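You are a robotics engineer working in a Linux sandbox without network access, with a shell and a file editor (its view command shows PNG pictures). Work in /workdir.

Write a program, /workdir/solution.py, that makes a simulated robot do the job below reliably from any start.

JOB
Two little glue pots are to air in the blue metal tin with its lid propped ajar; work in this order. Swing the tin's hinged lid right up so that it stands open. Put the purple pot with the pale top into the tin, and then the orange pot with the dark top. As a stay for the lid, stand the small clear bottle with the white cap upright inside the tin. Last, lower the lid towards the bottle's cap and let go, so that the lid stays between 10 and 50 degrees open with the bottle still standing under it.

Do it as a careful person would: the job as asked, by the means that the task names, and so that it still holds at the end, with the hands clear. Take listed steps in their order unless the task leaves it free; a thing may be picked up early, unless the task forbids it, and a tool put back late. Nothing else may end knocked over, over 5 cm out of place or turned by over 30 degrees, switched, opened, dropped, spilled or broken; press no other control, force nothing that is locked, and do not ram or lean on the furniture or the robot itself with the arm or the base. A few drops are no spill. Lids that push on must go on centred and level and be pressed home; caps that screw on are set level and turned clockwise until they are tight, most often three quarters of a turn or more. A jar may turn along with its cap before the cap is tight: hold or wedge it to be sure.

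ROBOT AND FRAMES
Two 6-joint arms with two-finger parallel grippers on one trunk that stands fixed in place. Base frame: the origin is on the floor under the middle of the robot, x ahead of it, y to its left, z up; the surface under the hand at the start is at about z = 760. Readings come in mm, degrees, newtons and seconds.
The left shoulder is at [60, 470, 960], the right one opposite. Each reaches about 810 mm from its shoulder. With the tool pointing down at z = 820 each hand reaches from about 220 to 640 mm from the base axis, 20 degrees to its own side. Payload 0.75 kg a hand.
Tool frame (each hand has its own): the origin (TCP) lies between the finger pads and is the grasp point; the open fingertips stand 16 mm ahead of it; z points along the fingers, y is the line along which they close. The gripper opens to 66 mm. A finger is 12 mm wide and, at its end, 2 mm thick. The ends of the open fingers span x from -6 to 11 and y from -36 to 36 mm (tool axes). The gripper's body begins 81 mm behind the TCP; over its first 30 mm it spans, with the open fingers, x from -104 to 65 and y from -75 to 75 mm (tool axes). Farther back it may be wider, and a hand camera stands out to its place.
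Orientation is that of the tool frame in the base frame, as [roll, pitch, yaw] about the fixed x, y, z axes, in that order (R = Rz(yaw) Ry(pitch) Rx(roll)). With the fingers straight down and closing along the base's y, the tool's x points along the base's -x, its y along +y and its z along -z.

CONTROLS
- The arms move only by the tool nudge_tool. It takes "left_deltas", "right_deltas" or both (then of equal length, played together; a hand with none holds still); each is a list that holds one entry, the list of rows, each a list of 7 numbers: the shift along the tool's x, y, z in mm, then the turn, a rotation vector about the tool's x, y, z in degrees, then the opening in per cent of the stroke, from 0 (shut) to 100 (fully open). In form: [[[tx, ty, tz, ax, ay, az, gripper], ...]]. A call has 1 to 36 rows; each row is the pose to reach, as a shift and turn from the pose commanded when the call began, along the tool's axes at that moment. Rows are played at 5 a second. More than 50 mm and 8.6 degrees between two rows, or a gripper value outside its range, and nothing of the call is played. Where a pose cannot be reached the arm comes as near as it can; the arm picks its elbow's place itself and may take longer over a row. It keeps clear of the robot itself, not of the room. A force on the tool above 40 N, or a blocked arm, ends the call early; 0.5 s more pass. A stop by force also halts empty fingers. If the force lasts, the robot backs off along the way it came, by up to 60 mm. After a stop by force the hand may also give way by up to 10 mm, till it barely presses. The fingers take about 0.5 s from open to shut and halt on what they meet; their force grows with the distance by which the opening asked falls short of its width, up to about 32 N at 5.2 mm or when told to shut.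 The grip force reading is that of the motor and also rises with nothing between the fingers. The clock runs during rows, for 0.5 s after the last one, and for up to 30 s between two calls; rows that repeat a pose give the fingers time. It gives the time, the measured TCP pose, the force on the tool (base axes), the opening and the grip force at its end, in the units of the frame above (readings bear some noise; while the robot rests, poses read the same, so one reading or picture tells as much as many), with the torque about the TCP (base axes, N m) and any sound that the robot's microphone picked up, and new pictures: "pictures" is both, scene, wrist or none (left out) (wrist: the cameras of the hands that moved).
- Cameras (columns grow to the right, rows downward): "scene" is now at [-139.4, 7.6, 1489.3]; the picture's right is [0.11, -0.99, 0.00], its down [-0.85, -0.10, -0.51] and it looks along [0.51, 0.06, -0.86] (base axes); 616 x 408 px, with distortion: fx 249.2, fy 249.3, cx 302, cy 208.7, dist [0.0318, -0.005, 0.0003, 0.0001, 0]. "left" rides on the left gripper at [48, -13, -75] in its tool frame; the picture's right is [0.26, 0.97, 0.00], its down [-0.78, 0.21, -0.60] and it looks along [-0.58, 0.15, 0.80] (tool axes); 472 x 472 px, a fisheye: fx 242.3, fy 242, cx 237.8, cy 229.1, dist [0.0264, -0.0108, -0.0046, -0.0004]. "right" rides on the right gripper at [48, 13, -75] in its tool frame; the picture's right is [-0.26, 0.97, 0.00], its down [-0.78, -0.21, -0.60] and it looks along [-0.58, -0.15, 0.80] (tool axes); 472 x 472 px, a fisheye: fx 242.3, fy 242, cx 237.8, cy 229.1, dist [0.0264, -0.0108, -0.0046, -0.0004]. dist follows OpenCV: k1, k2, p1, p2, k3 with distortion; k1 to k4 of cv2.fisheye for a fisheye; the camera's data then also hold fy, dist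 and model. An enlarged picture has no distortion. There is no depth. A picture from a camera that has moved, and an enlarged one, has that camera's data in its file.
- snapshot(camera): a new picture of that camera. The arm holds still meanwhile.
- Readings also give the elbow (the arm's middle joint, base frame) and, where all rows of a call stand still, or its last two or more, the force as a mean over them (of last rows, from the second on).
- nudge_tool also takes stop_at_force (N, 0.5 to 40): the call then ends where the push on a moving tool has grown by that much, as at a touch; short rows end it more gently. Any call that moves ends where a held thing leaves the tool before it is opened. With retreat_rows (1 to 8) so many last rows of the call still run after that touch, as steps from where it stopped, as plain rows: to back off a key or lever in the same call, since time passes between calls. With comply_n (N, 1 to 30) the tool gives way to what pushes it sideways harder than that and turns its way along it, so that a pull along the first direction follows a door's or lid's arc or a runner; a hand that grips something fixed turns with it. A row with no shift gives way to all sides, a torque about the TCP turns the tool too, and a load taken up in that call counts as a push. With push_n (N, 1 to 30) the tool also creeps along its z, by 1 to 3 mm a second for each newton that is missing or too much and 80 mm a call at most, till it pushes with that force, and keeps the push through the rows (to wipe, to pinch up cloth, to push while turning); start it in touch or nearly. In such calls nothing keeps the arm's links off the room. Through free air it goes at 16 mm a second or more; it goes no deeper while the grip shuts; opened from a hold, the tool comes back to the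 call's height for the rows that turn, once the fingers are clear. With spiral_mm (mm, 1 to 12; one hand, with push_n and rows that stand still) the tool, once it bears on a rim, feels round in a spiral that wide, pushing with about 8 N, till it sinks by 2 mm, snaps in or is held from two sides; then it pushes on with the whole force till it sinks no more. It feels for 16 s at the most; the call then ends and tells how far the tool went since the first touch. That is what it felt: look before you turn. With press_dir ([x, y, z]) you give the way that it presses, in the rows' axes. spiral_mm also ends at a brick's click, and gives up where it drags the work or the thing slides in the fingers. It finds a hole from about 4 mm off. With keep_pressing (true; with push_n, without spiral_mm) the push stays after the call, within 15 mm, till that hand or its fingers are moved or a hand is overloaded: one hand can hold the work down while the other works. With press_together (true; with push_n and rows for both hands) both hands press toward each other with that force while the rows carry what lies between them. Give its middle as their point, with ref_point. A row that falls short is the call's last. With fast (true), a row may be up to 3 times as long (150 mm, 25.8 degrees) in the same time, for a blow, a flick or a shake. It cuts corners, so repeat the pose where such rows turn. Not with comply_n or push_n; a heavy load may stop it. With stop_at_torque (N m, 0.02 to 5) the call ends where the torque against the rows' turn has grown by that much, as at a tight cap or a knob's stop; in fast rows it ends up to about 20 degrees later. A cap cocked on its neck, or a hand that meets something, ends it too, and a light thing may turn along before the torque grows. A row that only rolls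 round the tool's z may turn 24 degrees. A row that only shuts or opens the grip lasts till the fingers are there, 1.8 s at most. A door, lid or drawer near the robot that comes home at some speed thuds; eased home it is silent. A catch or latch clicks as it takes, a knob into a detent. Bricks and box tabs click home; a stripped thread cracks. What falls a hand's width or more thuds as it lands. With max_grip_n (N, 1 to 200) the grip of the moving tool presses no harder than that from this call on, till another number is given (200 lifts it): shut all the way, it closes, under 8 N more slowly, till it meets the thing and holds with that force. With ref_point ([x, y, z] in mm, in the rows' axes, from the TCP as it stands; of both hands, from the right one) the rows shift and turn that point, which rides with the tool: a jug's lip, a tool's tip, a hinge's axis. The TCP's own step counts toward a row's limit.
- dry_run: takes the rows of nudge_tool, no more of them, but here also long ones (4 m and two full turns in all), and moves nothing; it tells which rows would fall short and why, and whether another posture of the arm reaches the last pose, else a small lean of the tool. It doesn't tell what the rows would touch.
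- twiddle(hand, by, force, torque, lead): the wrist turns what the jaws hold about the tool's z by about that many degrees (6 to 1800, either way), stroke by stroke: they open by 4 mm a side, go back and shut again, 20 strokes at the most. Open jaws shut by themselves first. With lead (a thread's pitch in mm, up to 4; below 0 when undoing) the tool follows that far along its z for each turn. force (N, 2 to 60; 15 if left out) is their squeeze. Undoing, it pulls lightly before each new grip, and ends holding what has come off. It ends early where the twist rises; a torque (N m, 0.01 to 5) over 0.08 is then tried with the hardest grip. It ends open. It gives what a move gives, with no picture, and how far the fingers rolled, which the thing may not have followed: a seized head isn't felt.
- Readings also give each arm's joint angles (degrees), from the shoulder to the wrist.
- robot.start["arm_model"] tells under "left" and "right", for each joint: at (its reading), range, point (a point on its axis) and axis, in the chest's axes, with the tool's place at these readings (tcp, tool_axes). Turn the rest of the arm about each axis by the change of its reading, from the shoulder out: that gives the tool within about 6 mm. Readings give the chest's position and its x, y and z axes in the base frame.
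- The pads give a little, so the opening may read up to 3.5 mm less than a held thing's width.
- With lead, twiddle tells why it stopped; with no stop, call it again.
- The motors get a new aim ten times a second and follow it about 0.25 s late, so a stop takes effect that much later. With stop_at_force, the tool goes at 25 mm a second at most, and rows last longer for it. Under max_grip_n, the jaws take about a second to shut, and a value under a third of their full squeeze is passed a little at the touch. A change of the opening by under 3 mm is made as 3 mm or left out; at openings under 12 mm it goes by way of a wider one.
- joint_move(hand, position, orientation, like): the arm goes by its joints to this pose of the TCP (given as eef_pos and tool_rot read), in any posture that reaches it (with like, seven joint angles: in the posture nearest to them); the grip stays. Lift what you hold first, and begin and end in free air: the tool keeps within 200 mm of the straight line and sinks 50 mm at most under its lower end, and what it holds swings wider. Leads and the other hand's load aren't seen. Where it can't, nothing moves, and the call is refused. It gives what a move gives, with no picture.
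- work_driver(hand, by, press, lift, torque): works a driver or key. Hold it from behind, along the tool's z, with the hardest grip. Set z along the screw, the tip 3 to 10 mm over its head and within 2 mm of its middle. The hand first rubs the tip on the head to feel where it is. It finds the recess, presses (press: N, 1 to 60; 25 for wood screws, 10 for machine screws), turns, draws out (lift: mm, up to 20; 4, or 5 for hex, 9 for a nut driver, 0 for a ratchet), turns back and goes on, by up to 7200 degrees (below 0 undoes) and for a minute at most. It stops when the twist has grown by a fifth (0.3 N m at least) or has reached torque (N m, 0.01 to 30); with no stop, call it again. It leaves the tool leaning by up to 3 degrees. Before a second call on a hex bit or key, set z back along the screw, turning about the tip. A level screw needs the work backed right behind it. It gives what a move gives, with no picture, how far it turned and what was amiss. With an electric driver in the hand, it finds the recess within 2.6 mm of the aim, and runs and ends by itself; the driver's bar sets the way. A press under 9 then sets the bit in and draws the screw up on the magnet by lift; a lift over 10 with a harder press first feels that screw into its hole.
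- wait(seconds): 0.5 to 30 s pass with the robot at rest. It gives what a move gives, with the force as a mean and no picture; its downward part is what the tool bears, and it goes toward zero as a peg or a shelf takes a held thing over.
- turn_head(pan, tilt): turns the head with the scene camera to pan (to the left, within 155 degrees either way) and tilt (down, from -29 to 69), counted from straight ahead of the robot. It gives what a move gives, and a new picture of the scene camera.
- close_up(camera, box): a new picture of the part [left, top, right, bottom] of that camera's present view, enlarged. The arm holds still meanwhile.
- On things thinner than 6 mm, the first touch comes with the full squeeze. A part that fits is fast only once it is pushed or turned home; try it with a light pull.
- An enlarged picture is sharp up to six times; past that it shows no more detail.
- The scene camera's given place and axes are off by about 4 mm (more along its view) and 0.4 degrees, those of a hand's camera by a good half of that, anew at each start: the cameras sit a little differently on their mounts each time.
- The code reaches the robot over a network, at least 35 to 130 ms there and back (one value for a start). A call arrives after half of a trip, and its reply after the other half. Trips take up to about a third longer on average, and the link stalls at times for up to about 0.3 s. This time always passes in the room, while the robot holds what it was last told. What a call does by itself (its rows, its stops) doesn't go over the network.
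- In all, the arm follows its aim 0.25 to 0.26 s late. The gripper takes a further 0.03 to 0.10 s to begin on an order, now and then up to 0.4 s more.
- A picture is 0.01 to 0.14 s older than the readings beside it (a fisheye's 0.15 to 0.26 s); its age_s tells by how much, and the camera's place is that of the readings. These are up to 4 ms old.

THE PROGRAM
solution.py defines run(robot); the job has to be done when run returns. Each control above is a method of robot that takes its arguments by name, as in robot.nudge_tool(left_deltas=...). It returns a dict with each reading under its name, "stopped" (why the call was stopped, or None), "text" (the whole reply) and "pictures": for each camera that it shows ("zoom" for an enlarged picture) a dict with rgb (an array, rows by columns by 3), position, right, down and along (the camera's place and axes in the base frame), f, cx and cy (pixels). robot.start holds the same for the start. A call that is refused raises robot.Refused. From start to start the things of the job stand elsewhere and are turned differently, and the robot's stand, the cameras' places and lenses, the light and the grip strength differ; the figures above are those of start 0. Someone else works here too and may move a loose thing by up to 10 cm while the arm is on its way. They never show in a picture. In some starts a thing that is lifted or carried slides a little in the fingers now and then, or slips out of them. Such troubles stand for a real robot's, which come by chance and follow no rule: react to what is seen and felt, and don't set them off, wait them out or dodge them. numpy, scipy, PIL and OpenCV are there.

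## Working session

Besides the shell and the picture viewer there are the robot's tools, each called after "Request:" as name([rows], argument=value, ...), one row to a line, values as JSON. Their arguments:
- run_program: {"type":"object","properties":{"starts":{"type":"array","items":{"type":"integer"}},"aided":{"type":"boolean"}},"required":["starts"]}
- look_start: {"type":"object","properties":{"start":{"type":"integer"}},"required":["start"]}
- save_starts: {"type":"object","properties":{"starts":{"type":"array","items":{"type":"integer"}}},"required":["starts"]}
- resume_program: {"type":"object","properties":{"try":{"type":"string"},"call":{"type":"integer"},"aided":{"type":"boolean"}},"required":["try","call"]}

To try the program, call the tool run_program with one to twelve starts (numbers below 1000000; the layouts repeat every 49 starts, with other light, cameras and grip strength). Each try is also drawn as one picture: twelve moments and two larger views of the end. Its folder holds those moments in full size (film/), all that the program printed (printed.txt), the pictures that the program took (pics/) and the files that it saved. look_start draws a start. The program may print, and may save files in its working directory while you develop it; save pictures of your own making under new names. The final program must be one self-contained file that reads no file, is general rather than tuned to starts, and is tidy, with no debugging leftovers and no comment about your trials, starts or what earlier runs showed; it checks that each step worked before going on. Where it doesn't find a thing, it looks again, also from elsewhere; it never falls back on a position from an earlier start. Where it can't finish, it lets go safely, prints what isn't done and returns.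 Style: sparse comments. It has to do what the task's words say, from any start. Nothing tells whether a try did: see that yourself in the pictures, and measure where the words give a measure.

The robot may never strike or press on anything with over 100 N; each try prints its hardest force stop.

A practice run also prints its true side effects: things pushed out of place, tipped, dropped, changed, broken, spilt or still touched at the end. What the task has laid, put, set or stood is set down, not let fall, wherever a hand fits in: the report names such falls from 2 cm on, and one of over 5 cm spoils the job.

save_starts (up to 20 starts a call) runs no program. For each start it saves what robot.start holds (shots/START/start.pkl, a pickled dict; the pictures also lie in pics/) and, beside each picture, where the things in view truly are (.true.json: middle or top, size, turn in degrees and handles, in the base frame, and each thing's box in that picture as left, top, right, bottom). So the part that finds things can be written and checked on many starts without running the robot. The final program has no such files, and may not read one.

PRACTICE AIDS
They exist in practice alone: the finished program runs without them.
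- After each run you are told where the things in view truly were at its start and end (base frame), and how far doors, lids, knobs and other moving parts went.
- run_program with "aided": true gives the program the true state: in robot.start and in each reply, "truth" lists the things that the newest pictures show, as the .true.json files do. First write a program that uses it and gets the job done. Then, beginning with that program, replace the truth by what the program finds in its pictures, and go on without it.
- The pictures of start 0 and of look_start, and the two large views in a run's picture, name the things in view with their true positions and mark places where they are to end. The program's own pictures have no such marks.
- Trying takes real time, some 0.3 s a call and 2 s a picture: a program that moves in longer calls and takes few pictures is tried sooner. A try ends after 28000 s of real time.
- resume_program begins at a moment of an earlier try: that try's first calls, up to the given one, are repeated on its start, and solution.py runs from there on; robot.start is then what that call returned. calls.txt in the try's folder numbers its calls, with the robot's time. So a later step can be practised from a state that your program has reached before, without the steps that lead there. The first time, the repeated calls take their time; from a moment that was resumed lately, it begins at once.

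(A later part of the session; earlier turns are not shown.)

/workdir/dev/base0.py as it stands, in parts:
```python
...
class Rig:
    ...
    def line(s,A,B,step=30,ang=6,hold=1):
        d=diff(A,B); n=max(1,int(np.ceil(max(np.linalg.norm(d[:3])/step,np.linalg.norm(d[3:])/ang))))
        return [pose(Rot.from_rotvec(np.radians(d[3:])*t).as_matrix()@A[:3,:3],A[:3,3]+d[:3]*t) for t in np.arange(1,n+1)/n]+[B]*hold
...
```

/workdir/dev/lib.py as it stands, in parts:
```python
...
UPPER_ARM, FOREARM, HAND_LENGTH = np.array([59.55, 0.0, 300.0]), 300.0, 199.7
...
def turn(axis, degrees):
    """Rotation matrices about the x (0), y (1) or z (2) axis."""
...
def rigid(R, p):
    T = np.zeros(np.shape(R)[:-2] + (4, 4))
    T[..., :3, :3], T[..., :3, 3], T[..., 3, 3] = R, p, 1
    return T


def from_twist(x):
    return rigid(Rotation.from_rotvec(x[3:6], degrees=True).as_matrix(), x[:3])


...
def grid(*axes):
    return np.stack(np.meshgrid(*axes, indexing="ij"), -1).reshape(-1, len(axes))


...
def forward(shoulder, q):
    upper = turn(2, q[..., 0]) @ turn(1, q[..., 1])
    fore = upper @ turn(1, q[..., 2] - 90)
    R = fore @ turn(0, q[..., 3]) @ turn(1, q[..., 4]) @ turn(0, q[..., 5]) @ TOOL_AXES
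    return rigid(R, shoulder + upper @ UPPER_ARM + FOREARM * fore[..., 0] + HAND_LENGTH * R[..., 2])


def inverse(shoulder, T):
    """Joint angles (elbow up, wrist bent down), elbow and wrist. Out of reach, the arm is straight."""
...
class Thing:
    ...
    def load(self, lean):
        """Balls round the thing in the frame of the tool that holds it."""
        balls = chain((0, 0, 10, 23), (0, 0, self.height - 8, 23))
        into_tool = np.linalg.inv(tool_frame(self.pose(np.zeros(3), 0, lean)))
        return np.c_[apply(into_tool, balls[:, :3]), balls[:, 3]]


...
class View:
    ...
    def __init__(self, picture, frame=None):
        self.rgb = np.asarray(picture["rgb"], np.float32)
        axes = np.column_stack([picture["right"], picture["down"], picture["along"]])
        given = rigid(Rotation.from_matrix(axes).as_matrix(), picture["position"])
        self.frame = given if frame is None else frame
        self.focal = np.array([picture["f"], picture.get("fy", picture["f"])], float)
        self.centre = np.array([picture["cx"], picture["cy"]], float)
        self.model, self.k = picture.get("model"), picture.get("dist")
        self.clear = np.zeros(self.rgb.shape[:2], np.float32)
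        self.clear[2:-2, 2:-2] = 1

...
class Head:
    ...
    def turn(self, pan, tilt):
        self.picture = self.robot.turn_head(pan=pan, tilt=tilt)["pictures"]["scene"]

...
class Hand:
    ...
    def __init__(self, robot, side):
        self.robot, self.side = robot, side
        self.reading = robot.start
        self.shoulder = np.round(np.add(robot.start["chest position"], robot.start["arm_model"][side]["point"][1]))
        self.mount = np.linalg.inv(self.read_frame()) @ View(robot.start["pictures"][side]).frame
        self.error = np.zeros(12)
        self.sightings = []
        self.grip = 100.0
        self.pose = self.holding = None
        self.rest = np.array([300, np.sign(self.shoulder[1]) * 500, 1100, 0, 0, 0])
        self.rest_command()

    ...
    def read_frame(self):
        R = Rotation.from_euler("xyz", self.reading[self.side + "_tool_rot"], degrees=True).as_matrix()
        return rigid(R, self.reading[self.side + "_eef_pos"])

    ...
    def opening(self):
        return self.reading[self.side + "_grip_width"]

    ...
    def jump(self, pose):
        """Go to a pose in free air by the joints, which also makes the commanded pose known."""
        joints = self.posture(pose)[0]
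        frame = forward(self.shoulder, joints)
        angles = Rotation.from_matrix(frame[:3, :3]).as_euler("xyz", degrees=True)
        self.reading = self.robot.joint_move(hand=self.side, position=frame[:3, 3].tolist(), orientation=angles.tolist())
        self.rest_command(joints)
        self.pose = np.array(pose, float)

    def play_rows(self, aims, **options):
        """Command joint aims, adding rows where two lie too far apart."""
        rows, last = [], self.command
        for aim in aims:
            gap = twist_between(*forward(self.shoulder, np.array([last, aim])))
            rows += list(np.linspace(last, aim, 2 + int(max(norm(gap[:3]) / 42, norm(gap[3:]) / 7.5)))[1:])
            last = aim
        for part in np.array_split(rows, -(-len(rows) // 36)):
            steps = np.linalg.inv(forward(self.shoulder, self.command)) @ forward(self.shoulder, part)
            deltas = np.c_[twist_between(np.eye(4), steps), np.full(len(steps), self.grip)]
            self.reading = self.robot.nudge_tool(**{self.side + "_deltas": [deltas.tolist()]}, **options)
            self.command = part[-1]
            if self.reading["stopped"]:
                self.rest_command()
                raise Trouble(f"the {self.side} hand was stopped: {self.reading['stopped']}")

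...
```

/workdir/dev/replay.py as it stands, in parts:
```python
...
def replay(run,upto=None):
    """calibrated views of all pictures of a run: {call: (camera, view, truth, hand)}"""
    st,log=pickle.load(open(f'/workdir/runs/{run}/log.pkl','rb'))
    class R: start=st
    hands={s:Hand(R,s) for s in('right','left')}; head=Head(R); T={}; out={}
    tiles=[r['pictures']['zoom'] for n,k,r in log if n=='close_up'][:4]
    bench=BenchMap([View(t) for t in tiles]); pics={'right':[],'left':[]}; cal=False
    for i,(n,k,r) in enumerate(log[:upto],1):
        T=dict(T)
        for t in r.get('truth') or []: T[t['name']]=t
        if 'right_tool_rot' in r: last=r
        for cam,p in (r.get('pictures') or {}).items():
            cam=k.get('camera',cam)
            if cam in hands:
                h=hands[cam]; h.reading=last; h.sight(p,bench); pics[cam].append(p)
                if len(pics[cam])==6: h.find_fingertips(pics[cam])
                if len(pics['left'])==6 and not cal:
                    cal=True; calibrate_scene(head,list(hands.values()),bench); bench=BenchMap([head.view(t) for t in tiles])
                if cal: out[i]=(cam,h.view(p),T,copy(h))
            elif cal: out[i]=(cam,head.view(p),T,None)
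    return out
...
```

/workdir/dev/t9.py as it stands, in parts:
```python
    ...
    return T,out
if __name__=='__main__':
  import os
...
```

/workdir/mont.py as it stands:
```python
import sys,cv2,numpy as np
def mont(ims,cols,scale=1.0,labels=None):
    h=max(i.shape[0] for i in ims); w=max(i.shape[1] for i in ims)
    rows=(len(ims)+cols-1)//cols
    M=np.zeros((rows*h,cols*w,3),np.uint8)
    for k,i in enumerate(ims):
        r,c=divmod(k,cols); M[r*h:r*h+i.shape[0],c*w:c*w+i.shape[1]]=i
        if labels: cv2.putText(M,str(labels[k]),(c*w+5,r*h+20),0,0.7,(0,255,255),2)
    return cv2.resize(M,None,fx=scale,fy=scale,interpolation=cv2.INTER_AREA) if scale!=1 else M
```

```bash
cd /workdir/runs; cut -c1-220 014_start8/log.txt
```

```text
1   T cash tin lid -0.00
1   T uv glue pot [412.0, -400.0, 769.0]  0
1   T cash tin [428.0, -73.0, 795.0] 136.00 0
1   T frame glue pot [415.0, -280.0, 769.0]  0
1   T alcohol bottle [403.0, 125.0, 808.0]  0
39 scene tin Tin(431.8,-74.4,136.1,-0.0) all=0.60 body=0.56 label=0.97 lid=0.62 tab=0.17
40 scene tin Tin(541.1,-175.7,138.1,-0.0) all=0.24 body=0.26 label=0.09 lid=0.27 tab=0.27
41 scene tin Tin(266.4,-663.4,-22.8,-0.0) all=0.24 body=0.15 label=0.28 lid=0.27 tab=0.17
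41 >> Trouble: the tin was not found
43 scene tin Tin(431.8,-74.4,136.1,-0.0) all=0.61 body=0.67 label=0.97 lid=0.62 tab=0.17
44 spot purple pot 0.94 [ 412.5 -398.8  760. ] False
45 spot orange pot 0.93 [ 415.6 -279.   760. ] False
46 spot bottle 0.97 [406.2 125.1 760. ] False
46 >> Next: open the lid
46 swing right -1 0.00 [-20. -20. -20. -20. -20. -20. -20. -20. -20. -20. -20. -20. -20. -20. -20. -20. -20. -20. -20. -20. -20. -20.] 1.46
49 wrist tin Tin(428.9,-73.3,135.9,-0.0) all=1.00 lid=1.00 tab=1.00
51 wrist tin Tin(429.4,-74.3,136.1,-0.0) all=0.94 lid=1.00 tab=0.89
52   T cash tin [427.0, -74.0, 795.0] 136.00 0
52 at tab [-1.1 -0.5  7.1]
52 >> Trouble: the fingers did not get to the tab
56 scene tin Tin(431.2,-75.1,136.2,-0.0) all=0.59 body=0.63 label=0.91 lid=0.61 tab=0.17
57 scene tin Tin(430.8,-75.0,136.1,-0.0) all=0.76 body=0.74 label=1.00 lid=0.66 tab=0.87
58 spot purple pot 0.98 [ 412.5 -398.9  760. ] False
59 spot orange pot 0.99 [ 415.5 -279.   760. ] False
60 spot bottle 1.00 [406.1 124.1 760. ] False
60 >> Next: open the lid
60 swing right -1 0.00 [-20. -20. -20. -20. -20. -20. -20. -20. -20. -20. -20. -20. -20. -20. -20. -20. -20. -20. -20. -20. -20. -20.] 1.45
63 wrist tin Tin(429.4,-74.7,136.0,-0.0) all=0.88 lid=0.91 tab=0.83
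68 wrist tin Tin(429.0,-75.4,136.3,-0.0) all=0.94 lid=0.96 tab=0.93
69 at tab [ 0.6 -0.8  0. ]
70   T cash tin lid 0.10
70   T cash tin [427.0, -73.0, 795.0] 137.00 0
71   T cash tin lid 11.90
71   T cash tin [428.0, -73.0, 795.0] 137.00 0
71 lid 12.43 [ 0.1 -1.3  2.5] 49.90
72   T cash tin lid 25.60
72 lid 24.87 [ 0.8 -0.1 -1. ] 49.90
73   T cash tin lid 38.30
73 lid 37.31 [ 1.2  0.3 -1. ] 49.90
74   T cash tin lid 51.00
74 lid 49.75 [ 1.4  0.9 -0.8] 49.90
75   T cash tin lid 62.50
75   T cash tin [428.0, -74.0, 795.0] 137.00 0
75 lid 62.19 [-0.8 -1.4  1.7] 49.90
76   T cash tin lid 75.70
76 lid 74.62 [-0.3  0.2  1.3] 49.90
77   T cash tin lid 89.80
77   T cash tin [429.0, -74.0, 797.0] 137.00 1
77 lid 87.06 [-1.1  0.8 -1.9] 49.90
78   T cash tin lid 99.90
78   T cash tin [423.0, -79.0, 795.0] 137.00 0
78 lid 99.50 [0.8 1.4 0. ] 49.60
79   T cash tin lid 99.70
79   T cash tin [418.0, -83.0, 795.0] 137.00 0
79 lid 102.50 [-0.3 -0.5 -2. ] 49.60
80   T cash tin lid 105.00
80   T cash tin [417.0, -84.0, 795.0] 137.00 0
83 scene tin Tin(420.1,-84.1,136.5,105.0) all=0.67 body=0.30 lid=0.96 tab=0.87
84 spot purple pot 0.98 [ 412.5 -398.9  760. ] False
85 spot orange pot 1.00 [ 415.6 -279.   760. ] False
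86 spot bottle 1.00 [406.2 124.1 760. ] False
86 >> Next: put the purple pot into the tin
86 carry purple pot right 4.96 [[ 414.9 -396.6  838.    45.     0.     0. ] [ 414.9 -396.6  780.5   45.     0.     0. ]] [434.8 -68.7 784.5  45.    0.    0. ] 5 877.50
88 spot purple pot 0.93 [ 412.4 -399.8  760. ] False
91 spot purple pot 0.95 [ 412.7 -399.4  760. ] False
92 at thing [ 1.2 -0.  -0.8]
93 width 32.50
94   T uv glue pot [411.0, -400.0, 828.0]  0
95   T uv glue pot [523.0, -251.0, 851.0]  0
96   T uv glue pot [429.0, -68.0, 863.0]  0
97 wrist tin Tin(417.7,-83.1,135.7,105.0) all=0.75 body=0.75
98   T uv glue pot [428.0, -70.0, 810.0]  0
99   T uv glue pot [428.0, -71.0, 807.0]  0
100   T uv glue pot [429.0, -71.0, 773.0]  0
100 at floor [-0.4 -0.1 -1.1] 32.50
104 spot purple pot 0.90 [431.  -69.9 764. ] False
107 scene tin Tin(420.2,-84.2,136.4,105.0) all=0.69 body=0.32 lid=0.96 tab=0.93
108 spot orange pot 1.00 [ 415.6 -279.   760. ] False
109 spot bottle 1.00 [406.1 124.1 760. ] False
109 >> Next: put the orange pot into the tin
109 carry orange pot right 11.09 [[ 411.7 -282.9  836.8 -135.   -15.     0. ] [ 411.7 -282.9  779.3 -135.   -15.     0. ]] [ 457.6 -117.9  783.3  -30.   -15.     0. ] 8 878.86
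112 spot orange pot 1.00 [ 416.3 -279.1  760. ] False
116 spot orange pot 1.00 [ 416.2 -279.6  760. ] False
117 at thing [-0.1 -0.4 -1.4]
118   T frame glue pot [414.0, -279.0, 769.0]  0
118 width 32.80
119   T frame glue pot [415.0, -280.0, 825.0]  0
120   T frame glue pot [533.0, -190.0, 856.0]  1
121   T frame glue pot [449.0, -115.0, 864.0]  1
122 wrist tin Tin(418.5,-82.9,136.8,105.0) all=0.96 body=1.00 lid=0.89
123   T frame glue pot [450.0, -114.0, 809.0]  0
124   T frame glue pot [449.0, -115.0, 773.0]  1
124 at floor [ 0.3  0.9 -1.1] 32.80
125   T frame glue pot [449.0, -115.0, 773.0]  0
128 spot orange pot 0.90 [ 451.  -114.7  764. ] False
131 scene tin Tin(420.2,-84.2,136.4,105.0) all=0.66 body=0.29 lid=0.93 tab=0.90
132 spot bottle 1.00 [406.1 124.1 760. ] False
132 >> Next: put the bottle into the tin
132 carry bottle left 0.97 [[407.4 121.9 899.3 -60.   10.    0. ] [407.4 121.9 821.5 -60.   10.    0. ]] [385.5 -26.4 825.5 -45.   10.    0. ] 3 941.97
135 bottle fit 0.89 [406.8 123.5 759.3] [406.1 124.1 760. ]
141 bottle fit 0.97 [406.6 123.7 760.1] [406.8 123.5 760. ]
142 at thing [-2.   1.2 -6.5]
142 >> Trouble: the fingers did not get round the bottle
146 scene tin Tin(420.1,-84.1,136.4,105.0) all=0.68 body=0.33 lid=0.93 tab=0.90
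147 spot bottle 1.00 [406.1 124.1 760. ] False
147 >> Next: put the bottle into the tin
147 carry bottle left 0.97 [[407.4 121.9 899.3 -60.   10.    0. ] [407.4 121.9 821.5 -60.   10.    0. ]] [385.4 -26.4 825.5 -45.   10.    0. ] 3 941.97
150 bottle fit 0.91 [406.8 123.6 759.2] [406.1 124.1 760. ]
152 bottle fit 0.97 [406.5 123.8 759.9] [406.8 123.6 760. ]
153 at thing [ 0.4 -1.  -0.1]
154 width 32.50
155   T alcohol bottle [403.0, 125.0, 880.0]  0
156   T alcohol bottle [383.0, -22.0, 911.0]  1
157 wrist tin Tin(418.4,-86.0,135.8,105.0) all=0.77 body=0.72 lid=1.00
158   T alcohol bottle [381.0, -29.0, 852.0]  1
159   T alcohol bottle [382.0, -26.0, 849.0]  0
160   T alcohol bottle [382.0, -25.0, 816.0]  1
160 at floor [-0.9 -0.8 -2.4] 32.50
161   T alcohol bottle [383.0, -26.0, 812.0]  0
164 bottle fit 0.94 [385.4 -27.3 763.2] [382.6 -26.1 764. ]
167 scene tin Tin(420.1,-84.1,136.4,105.0) all=0.66 body=0.29 lid=0.93 tab=0.93
167 >> Next: lower the lid onto the bottle
167 swing right -1 0.00 [-16. -16. -16. -16. -16. -16. -16. -16. -16. -16. -16. -16. -16. -16. -16. -16. -16. -16. -16.] 0.70
169 wrist tin Tin(418.6,-84.4,137.0,105.0) all=0.63 body=0.57 lid=0.76 tab=0.30
173 wrist tin Tin(420.1,-84.4,136.5,105.0) all=0.75 body=0.27 lid=0.99 tab=0.97
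174 at tab [-1.6 -0.4 -2.7]
175   T cash tin [418.0, -84.0, 795.0] 137.00 0
175   T frame glue pot [449.0, -116.0, 773.0]  0
175   T alcohol bottle [383.0, -27.0, 812.0]  0
176   T cash tin lid 94.80
176 lid 94.56 [-0.5 -0.  -0.1] 49.90
177   T cash tin lid 84.10
177 lid 84.14 [-0.5 -0.1 -0.2] 49.60
178   T cash tin lid 73.20
178 lid 73.73 [-1.3 -1.4  0. ] 49.90
179   T cash tin lid 63.70
179 lid 63.31 [ 1.2  1.  -1.1] 49.60
180   T cash tin lid 52.80
180 lid 52.90 [ 0.6  0.2 -0.5] 49.60
181   T cash tin lid 41.50
181 lid 42.48 [ 0.4 -0.4  1.2] 49.90
182   T cash tin lid 30.80
182 lid 32.06 [ 0.8 -0.1  1.7] 49.90
183   T cash tin lid 19.90
183   T frame glue pot [450.0, -116.0, 773.0]  0
183 lid 21.65 [ 0.9 -0.1  2.6] 49.90
184   T cash tin lid 19.30
184   T uv glue pot [432.0, -69.0, 773.0]  0
184   T cash tin [421.0, -82.0, 795.0] 137.00 0
184   T frame glue pot [452.0, -114.0, 773.0]  0
184   T alcohol bottle [386.0, -25.0, 812.0]  0
184 lid 18.65 [-0.2  0.  -4.5] 49.90
189 scene tin Tin(425.0,-83.6,136.3,17.6) all=0.88 body=0.78 label=1.00 lid=0.94 tab=0.83
189 >> Not done: []
```

```bash
cd /workdir/runs; cut -c1-220 014_start14/log.txt | head -70; cat /workdir/dev/show.py
```

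```text
1   T cash tin lid -0.00
1   T uv glue pot [462.0, -234.0, 769.0]  0
1   T cash tin [452.0, -95.0, 795.0] -171.00 0
1   T frame glue pot [421.0, -374.0, 769.0]  0
1   T alcohol bottle [399.0, 111.0, 808.0]  0
39 scene tin Tin(452.7,-93.3,-171.0,-0.0) all=0.71 body=0.78 label=0.97 lid=0.77 tab=0.17
40 spot purple pot 0.33 [ 420.5 -371.6  760. ] False
41 spot purple pot 0.97 [ 460.3 -231.7  760. ] False
42 spot orange pot 1.00 [ 419.5 -371.5  760. ] False
43 spot bottle 1.00 [397.4 112.4 760. ] False
43 >> Next: open the lid
43 swing right -1 -0.00 [-12. -12. -16. -16. -16. -16. -16. -20. -20. -20. -20. -20. -20. -20. -20. -20. -20. -20. -20. -20. -20. -20.] 1.32
46 wrist tin Tin(450.2,-93.8,-171.1,-0.0) all=1.00 lid=1.00 tab=1.00
52 wrist tin Tin(450.2,-94.4,-171.2,-0.0) all=0.91 lid=0.81 tab=1.00
53 at tab [ 1.2 -0.7  3.2]
55   T cash tin lid 11.10
55   T cash tin [451.0, -96.0, 795.0] -171.00 0
55 lid 12.43 [ 1.6 -1.   7.2] 49.90
56   T cash tin lid 26.80
56   T cash tin [453.0, -93.0, 795.0] -172.00 0
56 lid 24.87 [-1.2  0.  -1.7] 49.90
57   T cash tin lid 38.90
57   T cash tin [451.0, -94.0, 795.0] -171.00 0
57 lid 37.31 [0.8 0.4 0.1] 49.90
58   T cash tin lid 51.20
58 lid 49.75 [0.9 0.2 1.5] 49.90
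59   T cash tin lid 65.00
59   T cash tin [452.0, -92.0, 795.0] -171.00 0
59 lid 62.19 [-0.7  2.1  0.2] 49.90
60   T cash tin lid 76.30
60 lid 74.62 [-0.8 -1.4  2.9] 49.90
61   T cash tin lid 90.10
61   T cash tin [451.0, -93.0, 796.0] -172.00 1
61 lid 87.06 [ 1.2 -0.2  0.6] 49.90
62   T cash tin lid 99.20
62   T cash tin [455.0, -104.0, 797.0] -171.00 1
62 lid 99.50 [-0.8 -2.1 -1.7] 49.90
63   T cash tin lid 98.20
63   T cash tin [455.0, -114.0, 795.0] -171.00 0
63 lid 102.50 [0.7 0.2 0.7] 49.90
67 scene tin Tin(450.5,-92.8,-172.1,105.0) all=0.39 body=0.36 lid=0.41 tab=0.50
68 scene tin Tin(454.0,-109.7,-170.0,105.0) all=0.55 body=0.63 lid=0.44 tab=0.60
70 scene tin Tin(462.3,-179.6,-34.7,-0.0) all=0.15 body=0.32 label=0.19 lid=0.11 tab=0.13
71 scene tin Tin(646.6,-179.4,-79.1,-0.0) all=0.34 body=0.30 label=0.31 lid=0.39 tab=0.20
72 scene tin Tin(530.7,-184.4,-114.4,-0.0) all=0.17 body=0.06 label=0.09 lid=0.23 tab=0.07
72 >> Trouble: the tin was not found
73 scene tin Tin(450.5,-92.8,-172.0,105.0) all=0.38 body=0.35 lid=0.39 tab=0.43
74 scene tin Tin(453.9,-113.9,-171.3,-0.0) all=0.55 body=0.52 label=0.16 lid=0.64 tab=0.67
76 scene tin Tin(458.6,-177.7,-34.5,-0.0) all=0.14 body=0.14 label=0.22 lid=0.13 tab=0.10
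77 scene tin Tin(646.5,-179.6,-79.1,-0.0) all=0.34 body=0.37 label=0.34 lid=0.38 tab=0.17
78 scene tin Tin(530.9,-184.7,-114.3,-0.0) all=0.18 body=0.06 label=0.06 lid=0.26 tab=0.07
78 >> Trouble: the tin was not found
79 scene tin Tin(450.9,-93.9,-171.4,105.0) all=0.36 body=0.34 lid=0.44 tab=0.17
80 scene tin Tin(454.0,-111.4,-171.3,105.0) all=0.55 body=0.65 lid=0.52 tab=0.23
82 scene tin Tin(455.2,-174.3,-31.4,-0.0) all=0.17 body=0.45 label=0.19 lid=0.10 tab=0.17
83 scene tin Tin(645.9,-179.7,-79.0,-0.0) all=0.34 body=0.26 label=0.41 lid=0.37 tab=0.20
84 scene tin Tin(531.0,-184.3,-114.3,-0.0) all=0.16 body=0.06 label=0.06 lid=0.23 tab=0.07
84 >> Trouble: the tin was not found
85 scene tin Tin(450.9,-93.9,-171.5,105.0) all=0.36 body=0.34 lid=0.44 tab=0.20
86 scene tin Tin(454.0,-111.4,-171.4,105.0) all=0.55 body=0.64 lid=0.52 tab=0.23
88 scene tin Tin(455.5,-174.5,-31.5,0.0) all=0.17 body=0.45 label=0.12 lid=0.11 tab=0.20
89 scene tin Tin(646.2,-179.9,-78.6,-0.0) all=0.28 body=0.22 label=0.38 lid=0.31 tab=0.13
90 scene tin Tin(531.0,-184.8,-114.3,0.0) all=0.18 body=0.00 label=0.16 lid=0.26 tab=0.03
90 >> Trouble: the tin was not found
91 scene tin Tin(450.8,-93.6,-171.5,105.0) all=0.35 body=0.33 lid=0.41 tab=0.20
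92 scene tin Tin(452.8,-106.6,-171.9,-0.0) all=0.55 body=0.57 label=0.16 lid=0.64 tab=0.67
94 scene tin Tin(460.6,-178.5,-34.8,-0.0) all=0.15 body=0.23 label=0.22 lid=0.11 tab=0.17
95 scene tin Tin(646.1,-179.7,-79.3,-0.0) all=0.35 body=0.26 label=0.41 lid=0.39 tab=0.20
96 scene tin Tin(531.0,-184.9,-114.3,0.0) all=0.17 body=0.06 label=0.09 lid=0.25 tab=0.03
96 >> Trouble: the tin was not found
import sys,pickle,numpy as np; sys.path.insert(0,'/workdir')
from mont import mont
from PIL import Image
# show.py run call call ... (call numbers as in log.txt; nearest earlier picture)
st,log=pickle.load(open(f'/workdir/runs/{sys.argv[1]}/log.pkl','rb'))
ims=[];lab=[]
for a in sys.argv[2:]:
    i=int(a)-1
    while not log[i][2].get('pictures'): i-=1
    for k,p in log[i][2]['pictures'].items(): ims.append(np.asarray(p['rgb'],np.uint8)); lab.append(f'{i+1} {k}')
cols=min(len(ims),3 if max(i.shape[1] for i in ims)>500 else 4)
Image.fromarray(mont(ims,cols,min(1,1500/(cols*max(i.shape[1] for i in ims))),lab)).save('/workdir/pics/m1.png')
```

```bash
cd /workdir/runs; for s in 12 20; do echo == $s; cut -c1-200 014_start$s/log.txt | grep -n -E "swing|lid |T cash tin|at tab|wrist tin" | cut -d: -f2- | awk '{printf "%s | ", $0} /^[0-9]+ (lid|at|swing|wrist)/{print ""}' | sed 's/   T cash tin//g' | cut -c1-260; done
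```

```text
== 12
1 lid -0.00 | 1 [445.0, -31.0, 795.0] 173.00 0 | 44 swing left 1 0.00 [12. 16. 20. 20. 24. 28. 32. 36. 40. 44. 44. 48. 52. 56. 60. 64. 68. 68. 68. 68. 72. 76.] 1.43 | 
47 wrist tin Tin(443.2,-32.6,173.9,-0.0) all=0.96 body=0.88 label=1.00 lid=0.92 tab=1.00 | 
53 wrist tin Tin(443.1,-32.4,173.9,-0.0) all=0.94 body=1.00 label=1.00 lid=0.78 tab=1.00 | 
54 at tab [-1.5 -1.1 -0.8] | 
55 [446.0, -31.0, 795.0] 173.00 0 | 56 lid 8.60 | 56 [444.0, -30.0, 795.0] 174.00 0 | 56 lid 12.44 [ 0.3 -3.6 11.6] 50.00 | 
57 lid 24.70 | 57 [445.0, -32.0, 795.0] 173.00 0 | 57 lid 24.87 [-0.3 -0.2  1.7] 49.80 | 
58 lid 37.80 | 58 [445.0, -31.0, 795.0] 174.00 0 | 58 lid 37.31 [0.6 0.1 0.8] 50.00 | 
59 lid 55.40 | 59 [445.0, -20.0, 795.0] 174.00 0 | 59 lid 49.75 [ 1.9  1.  -8.4] 50.00 | 
60 lid 66.50 | 60 [446.0, -20.0, 795.0] 174.00 0 | 60 lid 62.19 [ 0.1 -0.5 -2.8] 49.80 | 
61 lid 78.90 | 61 lid 74.62 [-0.2  0.  -0.1] 50.00 | 
62 lid 90.80 | 62 [447.0, -20.0, 795.0] 174.00 0 | 62 lid 87.06 [-1.8 -2.2  2.6] 50.00 | 
63 lid 104.00 | 63 lid 99.50 [-2.4 -0.7  5. ] 49.80 | 
64 lid 103.30 | 64 [445.0, -34.0, 795.0] 173.00 0 | 64 lid 102.50 [0.3 0.9 1.9] 49.80 | 
65 lid 105.00 | 65 [445.0, -35.0, 795.0] 173.00 0 | 85 wrist tin Tin(440.3,-33.8,173.4,105.0) all=0.89 body=0.85 lid=1.00 | 
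110 wrist tin Tin(443.1,-33.9,173.7,105.0)  | 
127 wrist tin Tin(443.2,-34.6,174.1,105.0) all=0.83 body=0.81 lid=0.89 | 
167 wrist tin Tin(442.1,-35.5,173.8,105.0) all=0.71 body=0.80 lid=0.45 tab=0.87 | 
176 >> Next: lower the lid onto the bottle | 176 swing left 1 0.00 [80. 76. 72. 72. 72. 72. 72. 72. 72. 72. 72. 72. 72. 72. 72. 72. 72. 72. 72.] 1.01 | 
179 wrist tin Tin(441.5,-35.2,174.1,105.0) all=0.96 lid=0.92 tab=1.00 | 
181 wrist tin Tin(441.1,-41.7,173.4,105.0) all=0.86 lid=0.89 tab=0.83 | 
182 at tab [1.8 1.8 0.9] | 
183 lid 104.70 | 183 [444.0, -35.0, 795.0] 173.00 0 | 184 lid 93.60 | 184 lid 94.26 [0.7 1.9 5.2] 47.10 | 
185 lid 82.00 | 185 lid 83.54 [0.7 1.4 5.5] 47.10 | 
186 lid 70.00 | 186 lid 72.82 [ 0.5 -0.5  6.8] 46.90 | 
187 lid 60.20 | 187 [443.0, -32.0, 795.0] 173.00 0 | 187 lid 62.10 [1.9 0.6 5.3] 46.90 | 
188 lid 52.80 | 188 [445.0, -22.0, 795.0] 173.00 0 | 188 lid 51.38 [ 0.9  1.1 -1.7] 46.70 | 
189 lid 42.60 | 189 [445.0, -21.0, 795.0] 173.00 0 | 189 lid 40.66 [ 0.6  0.9 -5.1] 46.50 | 
190 lid 32.50 | 190 [447.0, -18.0, 795.0] 173.00 0 | 190 lid 29.94 [-1.6 -1.  -8.8] 46.40 | 
191 lid 18.40 | 191 [449.0, -20.0, 795.0] 173.00 0 | 191 lid 19.22 [-4.  -3.2 -0.8] 46.40 | 
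192 lid 16.80 | 192 [448.0, -21.0, 795.0] 173.00 0 | 192 lid 16.22 [-2.9 -0.7 -4.9] 46.40 | 
194 [445.0, -9.0, 795.0] 171.00 0 | 
== 20
1 lid -0.00 | 1 [430.0, -18.0, 795.0] -116.00 0 | 44 swing left 1 -0.00 [64. 64. 64. 64. 64. 64. 64. 64. 64. 64. 64. 64. 64. 64. 64. 64. 64. 64. 64. 64. 64. 64.] 0.83 | 
47 wrist tin Tin(430.2,-18.1,-116.3,-0.0) all=0.81 body=1.00 lid=0.70 tab=0.87 | 
50 wrist tin Tin(430.2,-15.7,-114.7,-0.0) all=0.94 body=0.81 tab=1.00 | 
51 at tab [-0.1  0.5 -0.4] | 
53 lid 9.70 | 53 [430.0, -17.0, 795.0] -116.00 0 | 53 lid 12.43 [1.8 0.1 9.6] 49.80 | 
54 lid 23.90 | 54 [430.0, -16.0, 795.0] -116.00 0 | 54 lid 24.87 [ 2.  -0.5  3.4] 49.80 | 
55 lid 37.40 | 55 [431.0, -17.0, 795.0] -116.00 0 | 55 lid 37.31 [0.5 1.2 1.1] 49.80 | 
56 lid 52.00 | 56 [430.0, -10.0, 795.0] -115.00 0 | 56 lid 49.74 [-3.1 -2.3 -3.1] 49.80 | 
57 lid 64.10 | 57 lid 62.18 [-1.8 -2.2 -0.8] 49.80 | 
58 lid 76.00 | 58 [430.0, -11.0, 795.0] -115.00 0 | 58 lid 74.62 [ 0.7 -2.   0.6] 49.80 | 
59 lid 89.80 | 59 lid 87.06 [-2.1  0.8  1.6] 49.80 | 
60 lid 100.40 | 60 [430.0, -12.0, 795.0] -115.00 0 | 60 lid 99.50 [ 3.8 -0.7  1.9] 49.80 | 
61 lid 104.70 | 61 lid 102.50 [0.7 1.7 2.5] 49.80 | 
62 lid 105.00 | 82 wrist tin Tin(428.3,-13.5,-115.2,105.0) all=0.83 body=0.80 lid=0.86 | 
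127 wrist tin Tin(426.5,-15.0,-115.8,105.0) all=0.56 body=0.53 lid=0.67 | 
168 wrist tin Tin(426.5,-14.8,-115.3,105.0) all=0.86 body=0.85 lid=0.76 tab=1.00 | 
178 >> Next: lower the lid onto the bottle | 178 swing left 1 -0.00 [68. 68. 68. 68. 68. 68. 68. 68. 68. 68. 68. 68. 68. 68. 68. 68. 68. 68. 68.] 0.69 | 
181 wrist tin Tin(426.3,-12.5,-115.8,105.0) all=0.87 lid=0.90 tab=0.83 | 
184 wrist tin Tin(426.7,-13.3,-115.6,105.0) all=0.75 lid=1.00 tab=0.53 | 
185 at tab [-1.2 -0.8 -0.1] | 
186 lid 104.90 | 187 lid 95.00 | 187 lid 94.67 [-1.5  0.2  3.9] 49.80 | 
188 lid 84.10 | 188 lid 84.33 [-0.7 -0.1  3.8] 49.80 | 
189 lid 73.10 | 189 lid 73.99 [ 0.5 -0.6  4.3] 49.80 | 
190 lid 63.70 | 190 [429.0, -11.0, 795.0] -116.00 0 | 190 lid 63.66 [-1.8 -0.1  2.9] 49.80 | 
191 lid 55.20 | 191 [422.0, -9.0, 795.0] -115.00 0 | 191 lid 53.32 [ 0.8 -0.4 -1.3] 49.80 | 
192 lid 45.70 | 192 [422.0, -8.0, 795.0] -115.00 0 | 192 lid 42.98 [-0.7  0.1 -4.5] 49.80 | 
193 lid 35.90 | 193 lid 32.65 [-0.5  0.1 -7.4] 49.80 | 
194 lid 23.20 | 194 [423.0, -11.0, 795.0] -115.00 0 | 194 lid 22.31 [ 1.3  1.2 -1.8] 49.80 | 
195 lid 19.90 | 195 [424.0, -11.0, 795.0] -115.00 0 | 195 lid 19.31 [ 1.1  1.5 -0.6] 49.80 | 
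196 lid 19.80 | 
```

View /workdir/runs/014_start14/film.png

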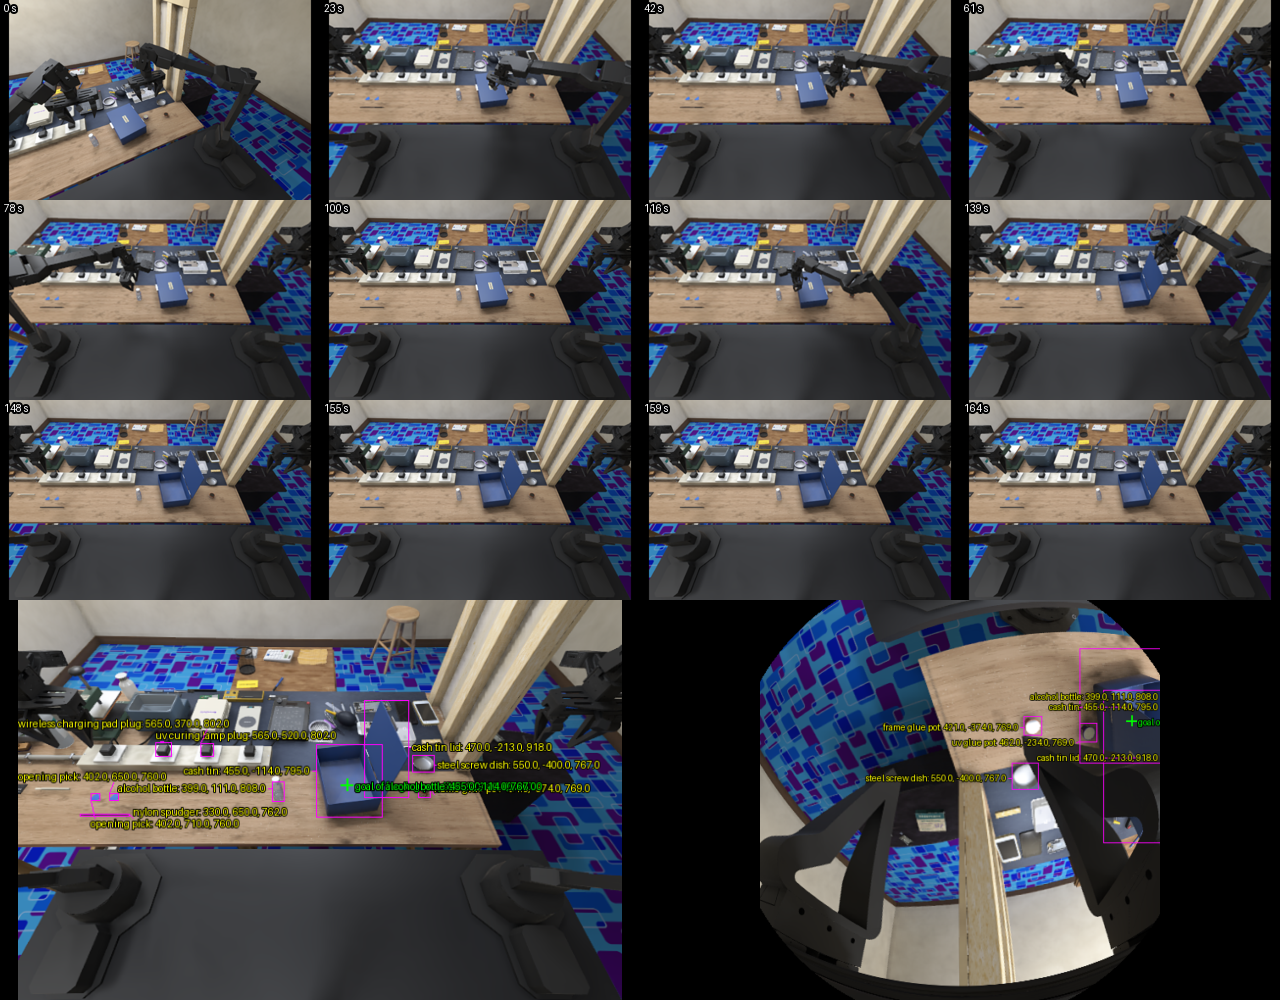

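```bash
cd /workdir/dev; cat > f1.py <<'EOF'
import sys,pickle,glob,numpy as np
from lib import *
np.set_printoptions(precision=2,suppress=True,linewidth=200)
def calls(run):
    """per side: list of (call no, rows of commanded joints, read joints, grip)"""
    st,log=pickle.load(open(f'/workdir/runs/{run}/log.pkl','rb'))
    out={}
    for side in ('right','left'):
        sh=np.round(np.add(st['chest position'],st['arm_model'][side]['point'][1]))
        rf=lambda r: rigid(Rotation.from_euler('xyz',r[side+'_tool_rot'],degrees=True).as_matrix(),r[side+'_eef_pos'])
        cmd=rf(st); L=[]
        for n,(name,k,r) in enumerate(log,1):
            q=inverse(sh,rf(r))[0]
            if name=='joint_move' and k['hand']==side:
                cmd=rigid(Rotation.from_euler('xyz',k['orientation'],degrees=True).as_matrix(),k['position'])
                L.append((n,inverse(sh,cmd)[0][None],q,r[side+'_grip_width'],r[side+'_force']))
            elif name=='nudge_tool' and side+'_deltas' in k:
                d=np.array(k[side+'_deltas'][0]); Ts=np.array([cmd@from_twist(x) for x in d]); cmd=Ts[-1]
                if r['stopped']: cmd=rf(r); L.append((n,None,q,0,0)); continue
                L.append((n,inverse(sh,Ts)[0],q,r[side+'_grip_width'],r[side+'_force']))
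        out[side]=(sh,L)
    return out
def levers(sh,q):
    upper=turn(2,q[...,0])@turn(1,q[...,1]); el=upper@UPPER_ARM
    T=forward(np.zeros(3),q); tcp=T[...,:3,3]; wr=tcp-HAND_LENGTH*T[...,:3,2]
    out=turn(2,q[...,0])[...,0]
    h=(wr+tcp)/2
    d=lambda p:(p*out).sum(-1)
    return np.stack([d(el),d(wr)-d(el),d(h)-d(wr)],-1)
if __name__=='__main__':
    import matplotlib; matplotlib.use('Agg'); import matplotlib.pyplot as plt
    runs=sys.argv[1:]
    fig,ax=plt.subplots(len(runs),4,figsize=(16,3*len(runs)))
    for i,run in enumerate(runs):
        for si,(side,(sh,L)) in enumerate(calls(run).items()):
            P=[];prev=None
            for n,rows,q,g,f in L:
                if rows is not None and prev is not None:
                    lv=levers(sh,q); P.append((lv[0]*1+0.6*lv[1]+0.3*lv[2],lv[1]+0.5*lv[2],*(rows[-1]-q),*(q-prev),g,n))
                prev=q
            P=np.array(P)
            for j,c in ((1,0),(2,1)):
                a=ax[i,2*si+j-1]; mv=np.abs(P[:,8+j])>0.05
                a.scatter(P[mv,c],P[mv,2+j],c=np.where(P[mv,14]>60,'b',np.where(P[mv,14]>45,'r','g')),s=12); a.scatter(P[~mv,c],P[~mv,2+j],c='k',s=3); a.grid(); a.set_title(f'{run} {side} q{j+1}',fontsize=8)
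    plt.tight_layout(); plt.savefig('/workdir/pics/m1.png',dpi=90)
EOF
python f1.py 014_start8 014_start12 014_start20 014_start33
```

```text
Traceback (most recent call last):
  File "/workdir/dev/f1.py", line 31, in <module>
    import matplotlib; matplotlib.use('Agg'); import matplotlib.pyplot as plt
    ^^^^^^^^^^^^^^^^^
ModuleNotFoundError: No module named 'matplotlib'
```

View /workdir/pics/m1.png

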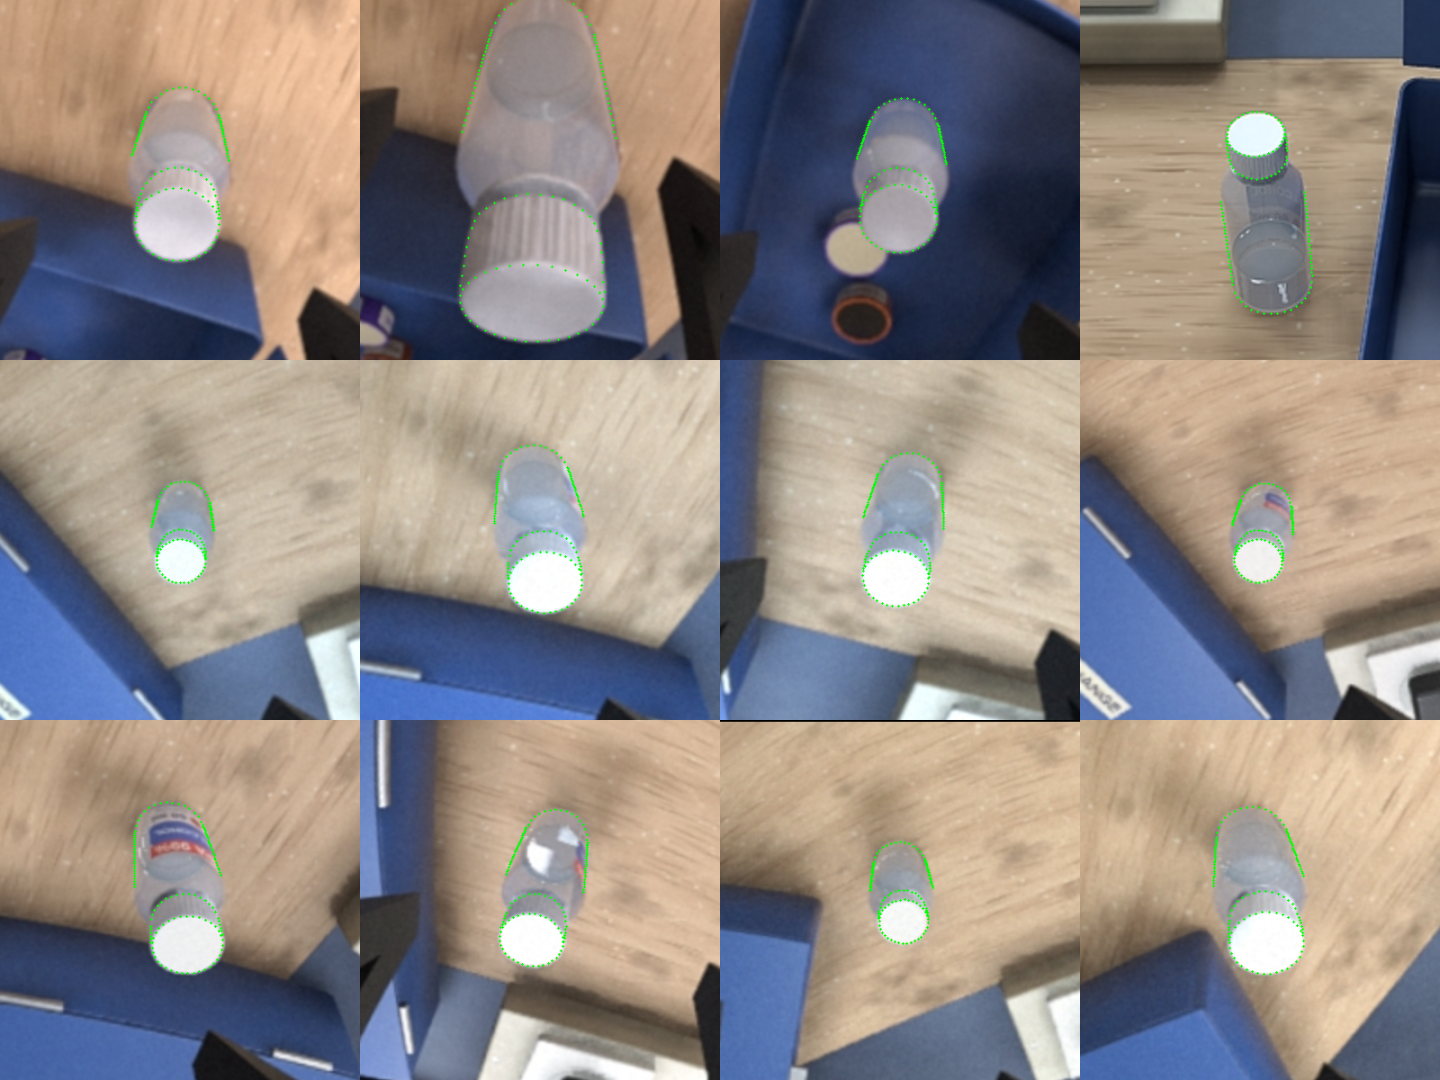

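```bash
cd /workdir/dev; cat > plot.py <<'EOF'
import cv2,numpy as np
COL={'b':(30,60,230),'r':(230,30,30),'g':(0,160,0),'k':(0,0,0),'m':(200,0,200),'c':(0,170,170)}
def panel(series,xl,yl,title='',w=360,h=240,gx=None,gy=None):
    im=np.full((h,w,3),255,np.uint8)
    X=lambda x:int((x-xl[0])/(xl[1]-xl[0])*w); Y=lambda y:int(h-(y-yl[0])/(yl[1]-yl[0])*h)
    if gy:
        for y in np.arange(np.ceil(yl[0]/gy)*gy,yl[1],gy): cv2.line(im,(0,Y(y)),(w,Y(y)),(215,215,215) if abs(y)>1e-9 else (120,120,120)); cv2.putText(im,f'{y:g}',(1,Y(y)-1),0,.33,(0,0,0))
    if gx:
        for x in np.arange(np.ceil(xl[0]/gx)*gx,xl[1],gx): cv2.line(im,(X(x),0),(X(x),h),(215,215,215)); cv2.putText(im,f'{x:g}',(X(x)+1,h-2),0,.33,(0,0,0))
    for xs,ys,c,r in series:
        if r==0: cv2.polylines(im,[np.array([[X(x),Y(y)] for x,y in zip(xs,ys)],np.int32)],False,COL[c])
        else:
            for x,y in zip(xs,ys): cv2.circle(im,(X(x),Y(y)),r,COL[c],-1)
    cv2.putText(im,title,(30,12),0,.42,(0,0,0)); cv2.rectangle(im,(0,0),(w-1,h-1),(0,0,0))
    return im
def save(rows,name='/workdir/pics/m1.png'):
    cv2.imwrite(name,np.concatenate([np.concatenate(r,1) for r in rows])[...,::-1])
EOF
python - <<'EOF'
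s=open('/workdir/dev/f1.py').read()
s=s[:s.index("if __name__")]+'''if __name__=='__main__':
    import plot
    R=[]
    for i,run in enumerate(sys.argv[1:]):
        row=[]
        for si,(side,(sh,L)) in enumerate(calls(run).items()):
            P=[];prev=None
            for n,rows,q,g,f in L:
                if rows is not None and prev is not None:
                    lv=levers(sh,q); P.append((lv[0]*1+0.6*lv[1]+0.3*lv[2],lv[1]+0.5*lv[2],*(rows[-1]-q),*(q-prev),g,n))
                prev=q
            P=np.array(P)
            for j,c in ((1,0),(2,1)):
                mv=np.abs(P[:,8+j])>0.05; g=P[:,14]
                S=[(P[m,c],P[m,2+j],col,r) for m,col,r in ((mv&(g>60),'b',3),(mv&(g<=60)&(g>45),'r',3),(mv&(g<=45),'g',3),(~mv,'k',1))]
                row.append(plot.panel(S,(-150,550) if j==1 else (100,450),(-2.5,2.5) if j==1 else (-1.5,1.5),f'{run} {side} q{j+1}',gx=100,gy=.5))
        R.append(row)
    plot.save(R)
'''
open('/workdir/dev/f1.py','w').write(s)
EOF
python f1.py 014_start8 014_start12 014_start20 014_start33
```

```text
Traceback (most recent call last):
  File "/workdir/dev/f1.py", line 35, in <module>
    for si,(side,(sh,L)) in enumerate(calls(run).items()):
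                                      ~~~~~^^^^^
  File "/workdir/dev/f1.py", line 13, in calls
    q=inverse(sh,rf(r))[0]
                 ~~^^^
  File "/workdir/dev/f1.py", line 10, in <lambda>
    rf=lambda r: rigid(Rotation.from_euler('xyz',r[side+'_tool_rot'],degrees=True).as_matrix(),r[side+'_eef_pos'])
                                                 ~^^^^^^^^^^^^^^^^^^
KeyError: 'right_tool_rot'
```

View /workdir/pics/m1.png

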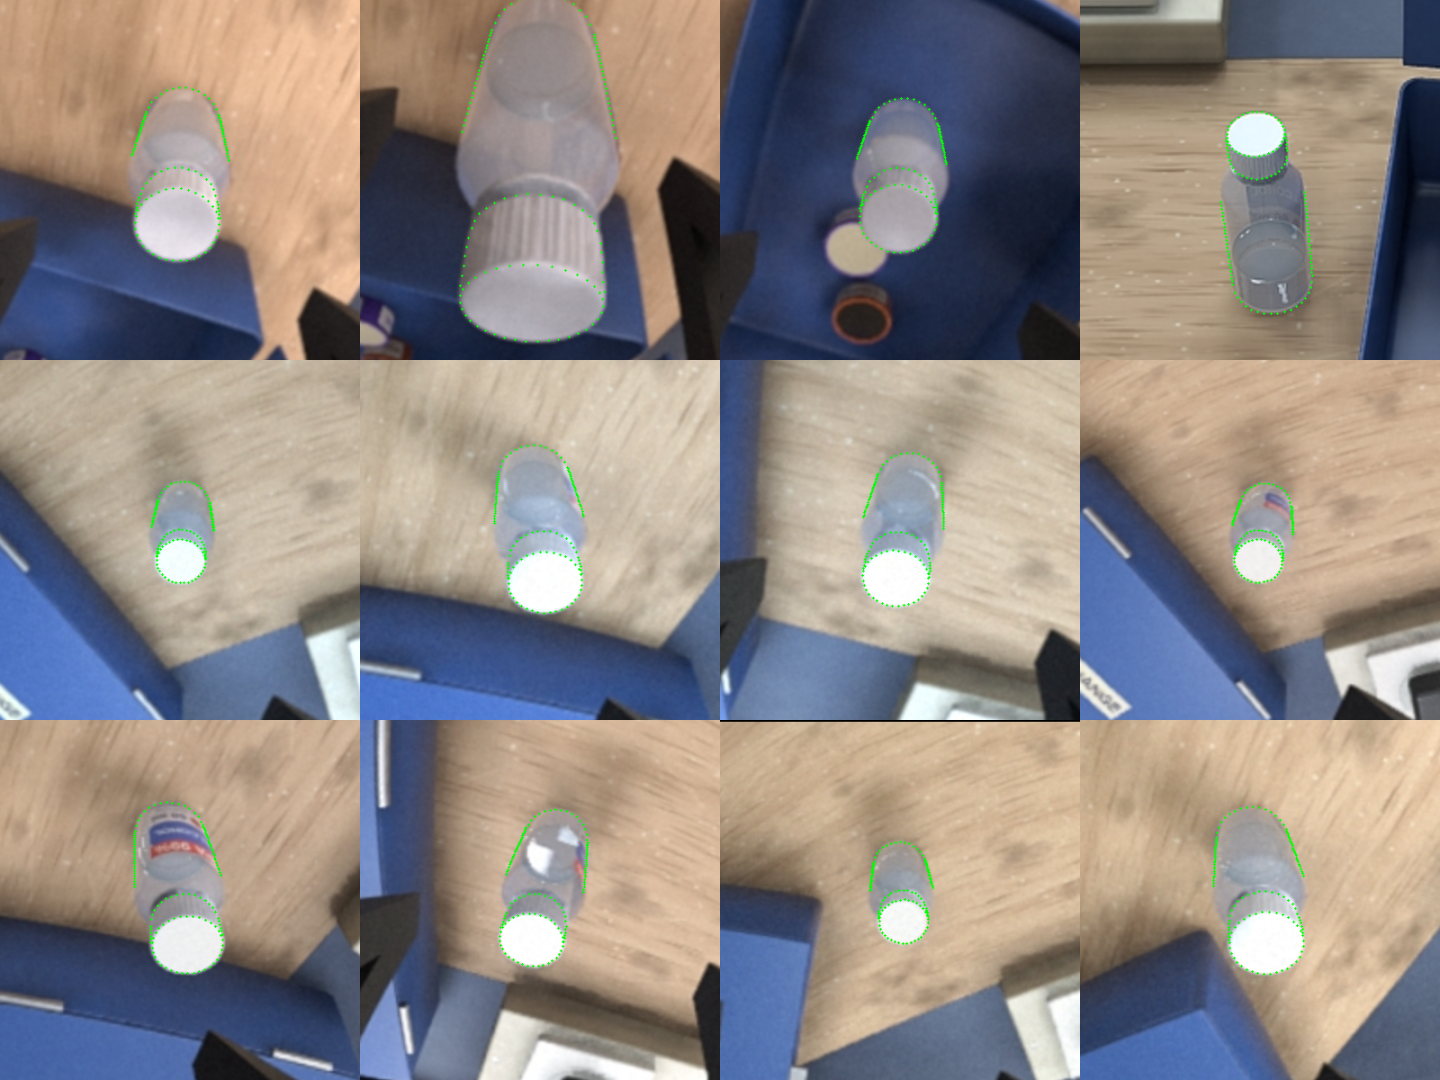

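```bash
cd /workdir/dev; sed -i "s/            q=inverse(sh,rf(r))\[0\]/            if side+'_tool_rot' not in r: continue\n            q=inverse(sh,rf(r))[0]/" f1.py; python f1.py 014_start8 014_start12 014_start20 014_start33 && echo ok
```

```text
ok
```

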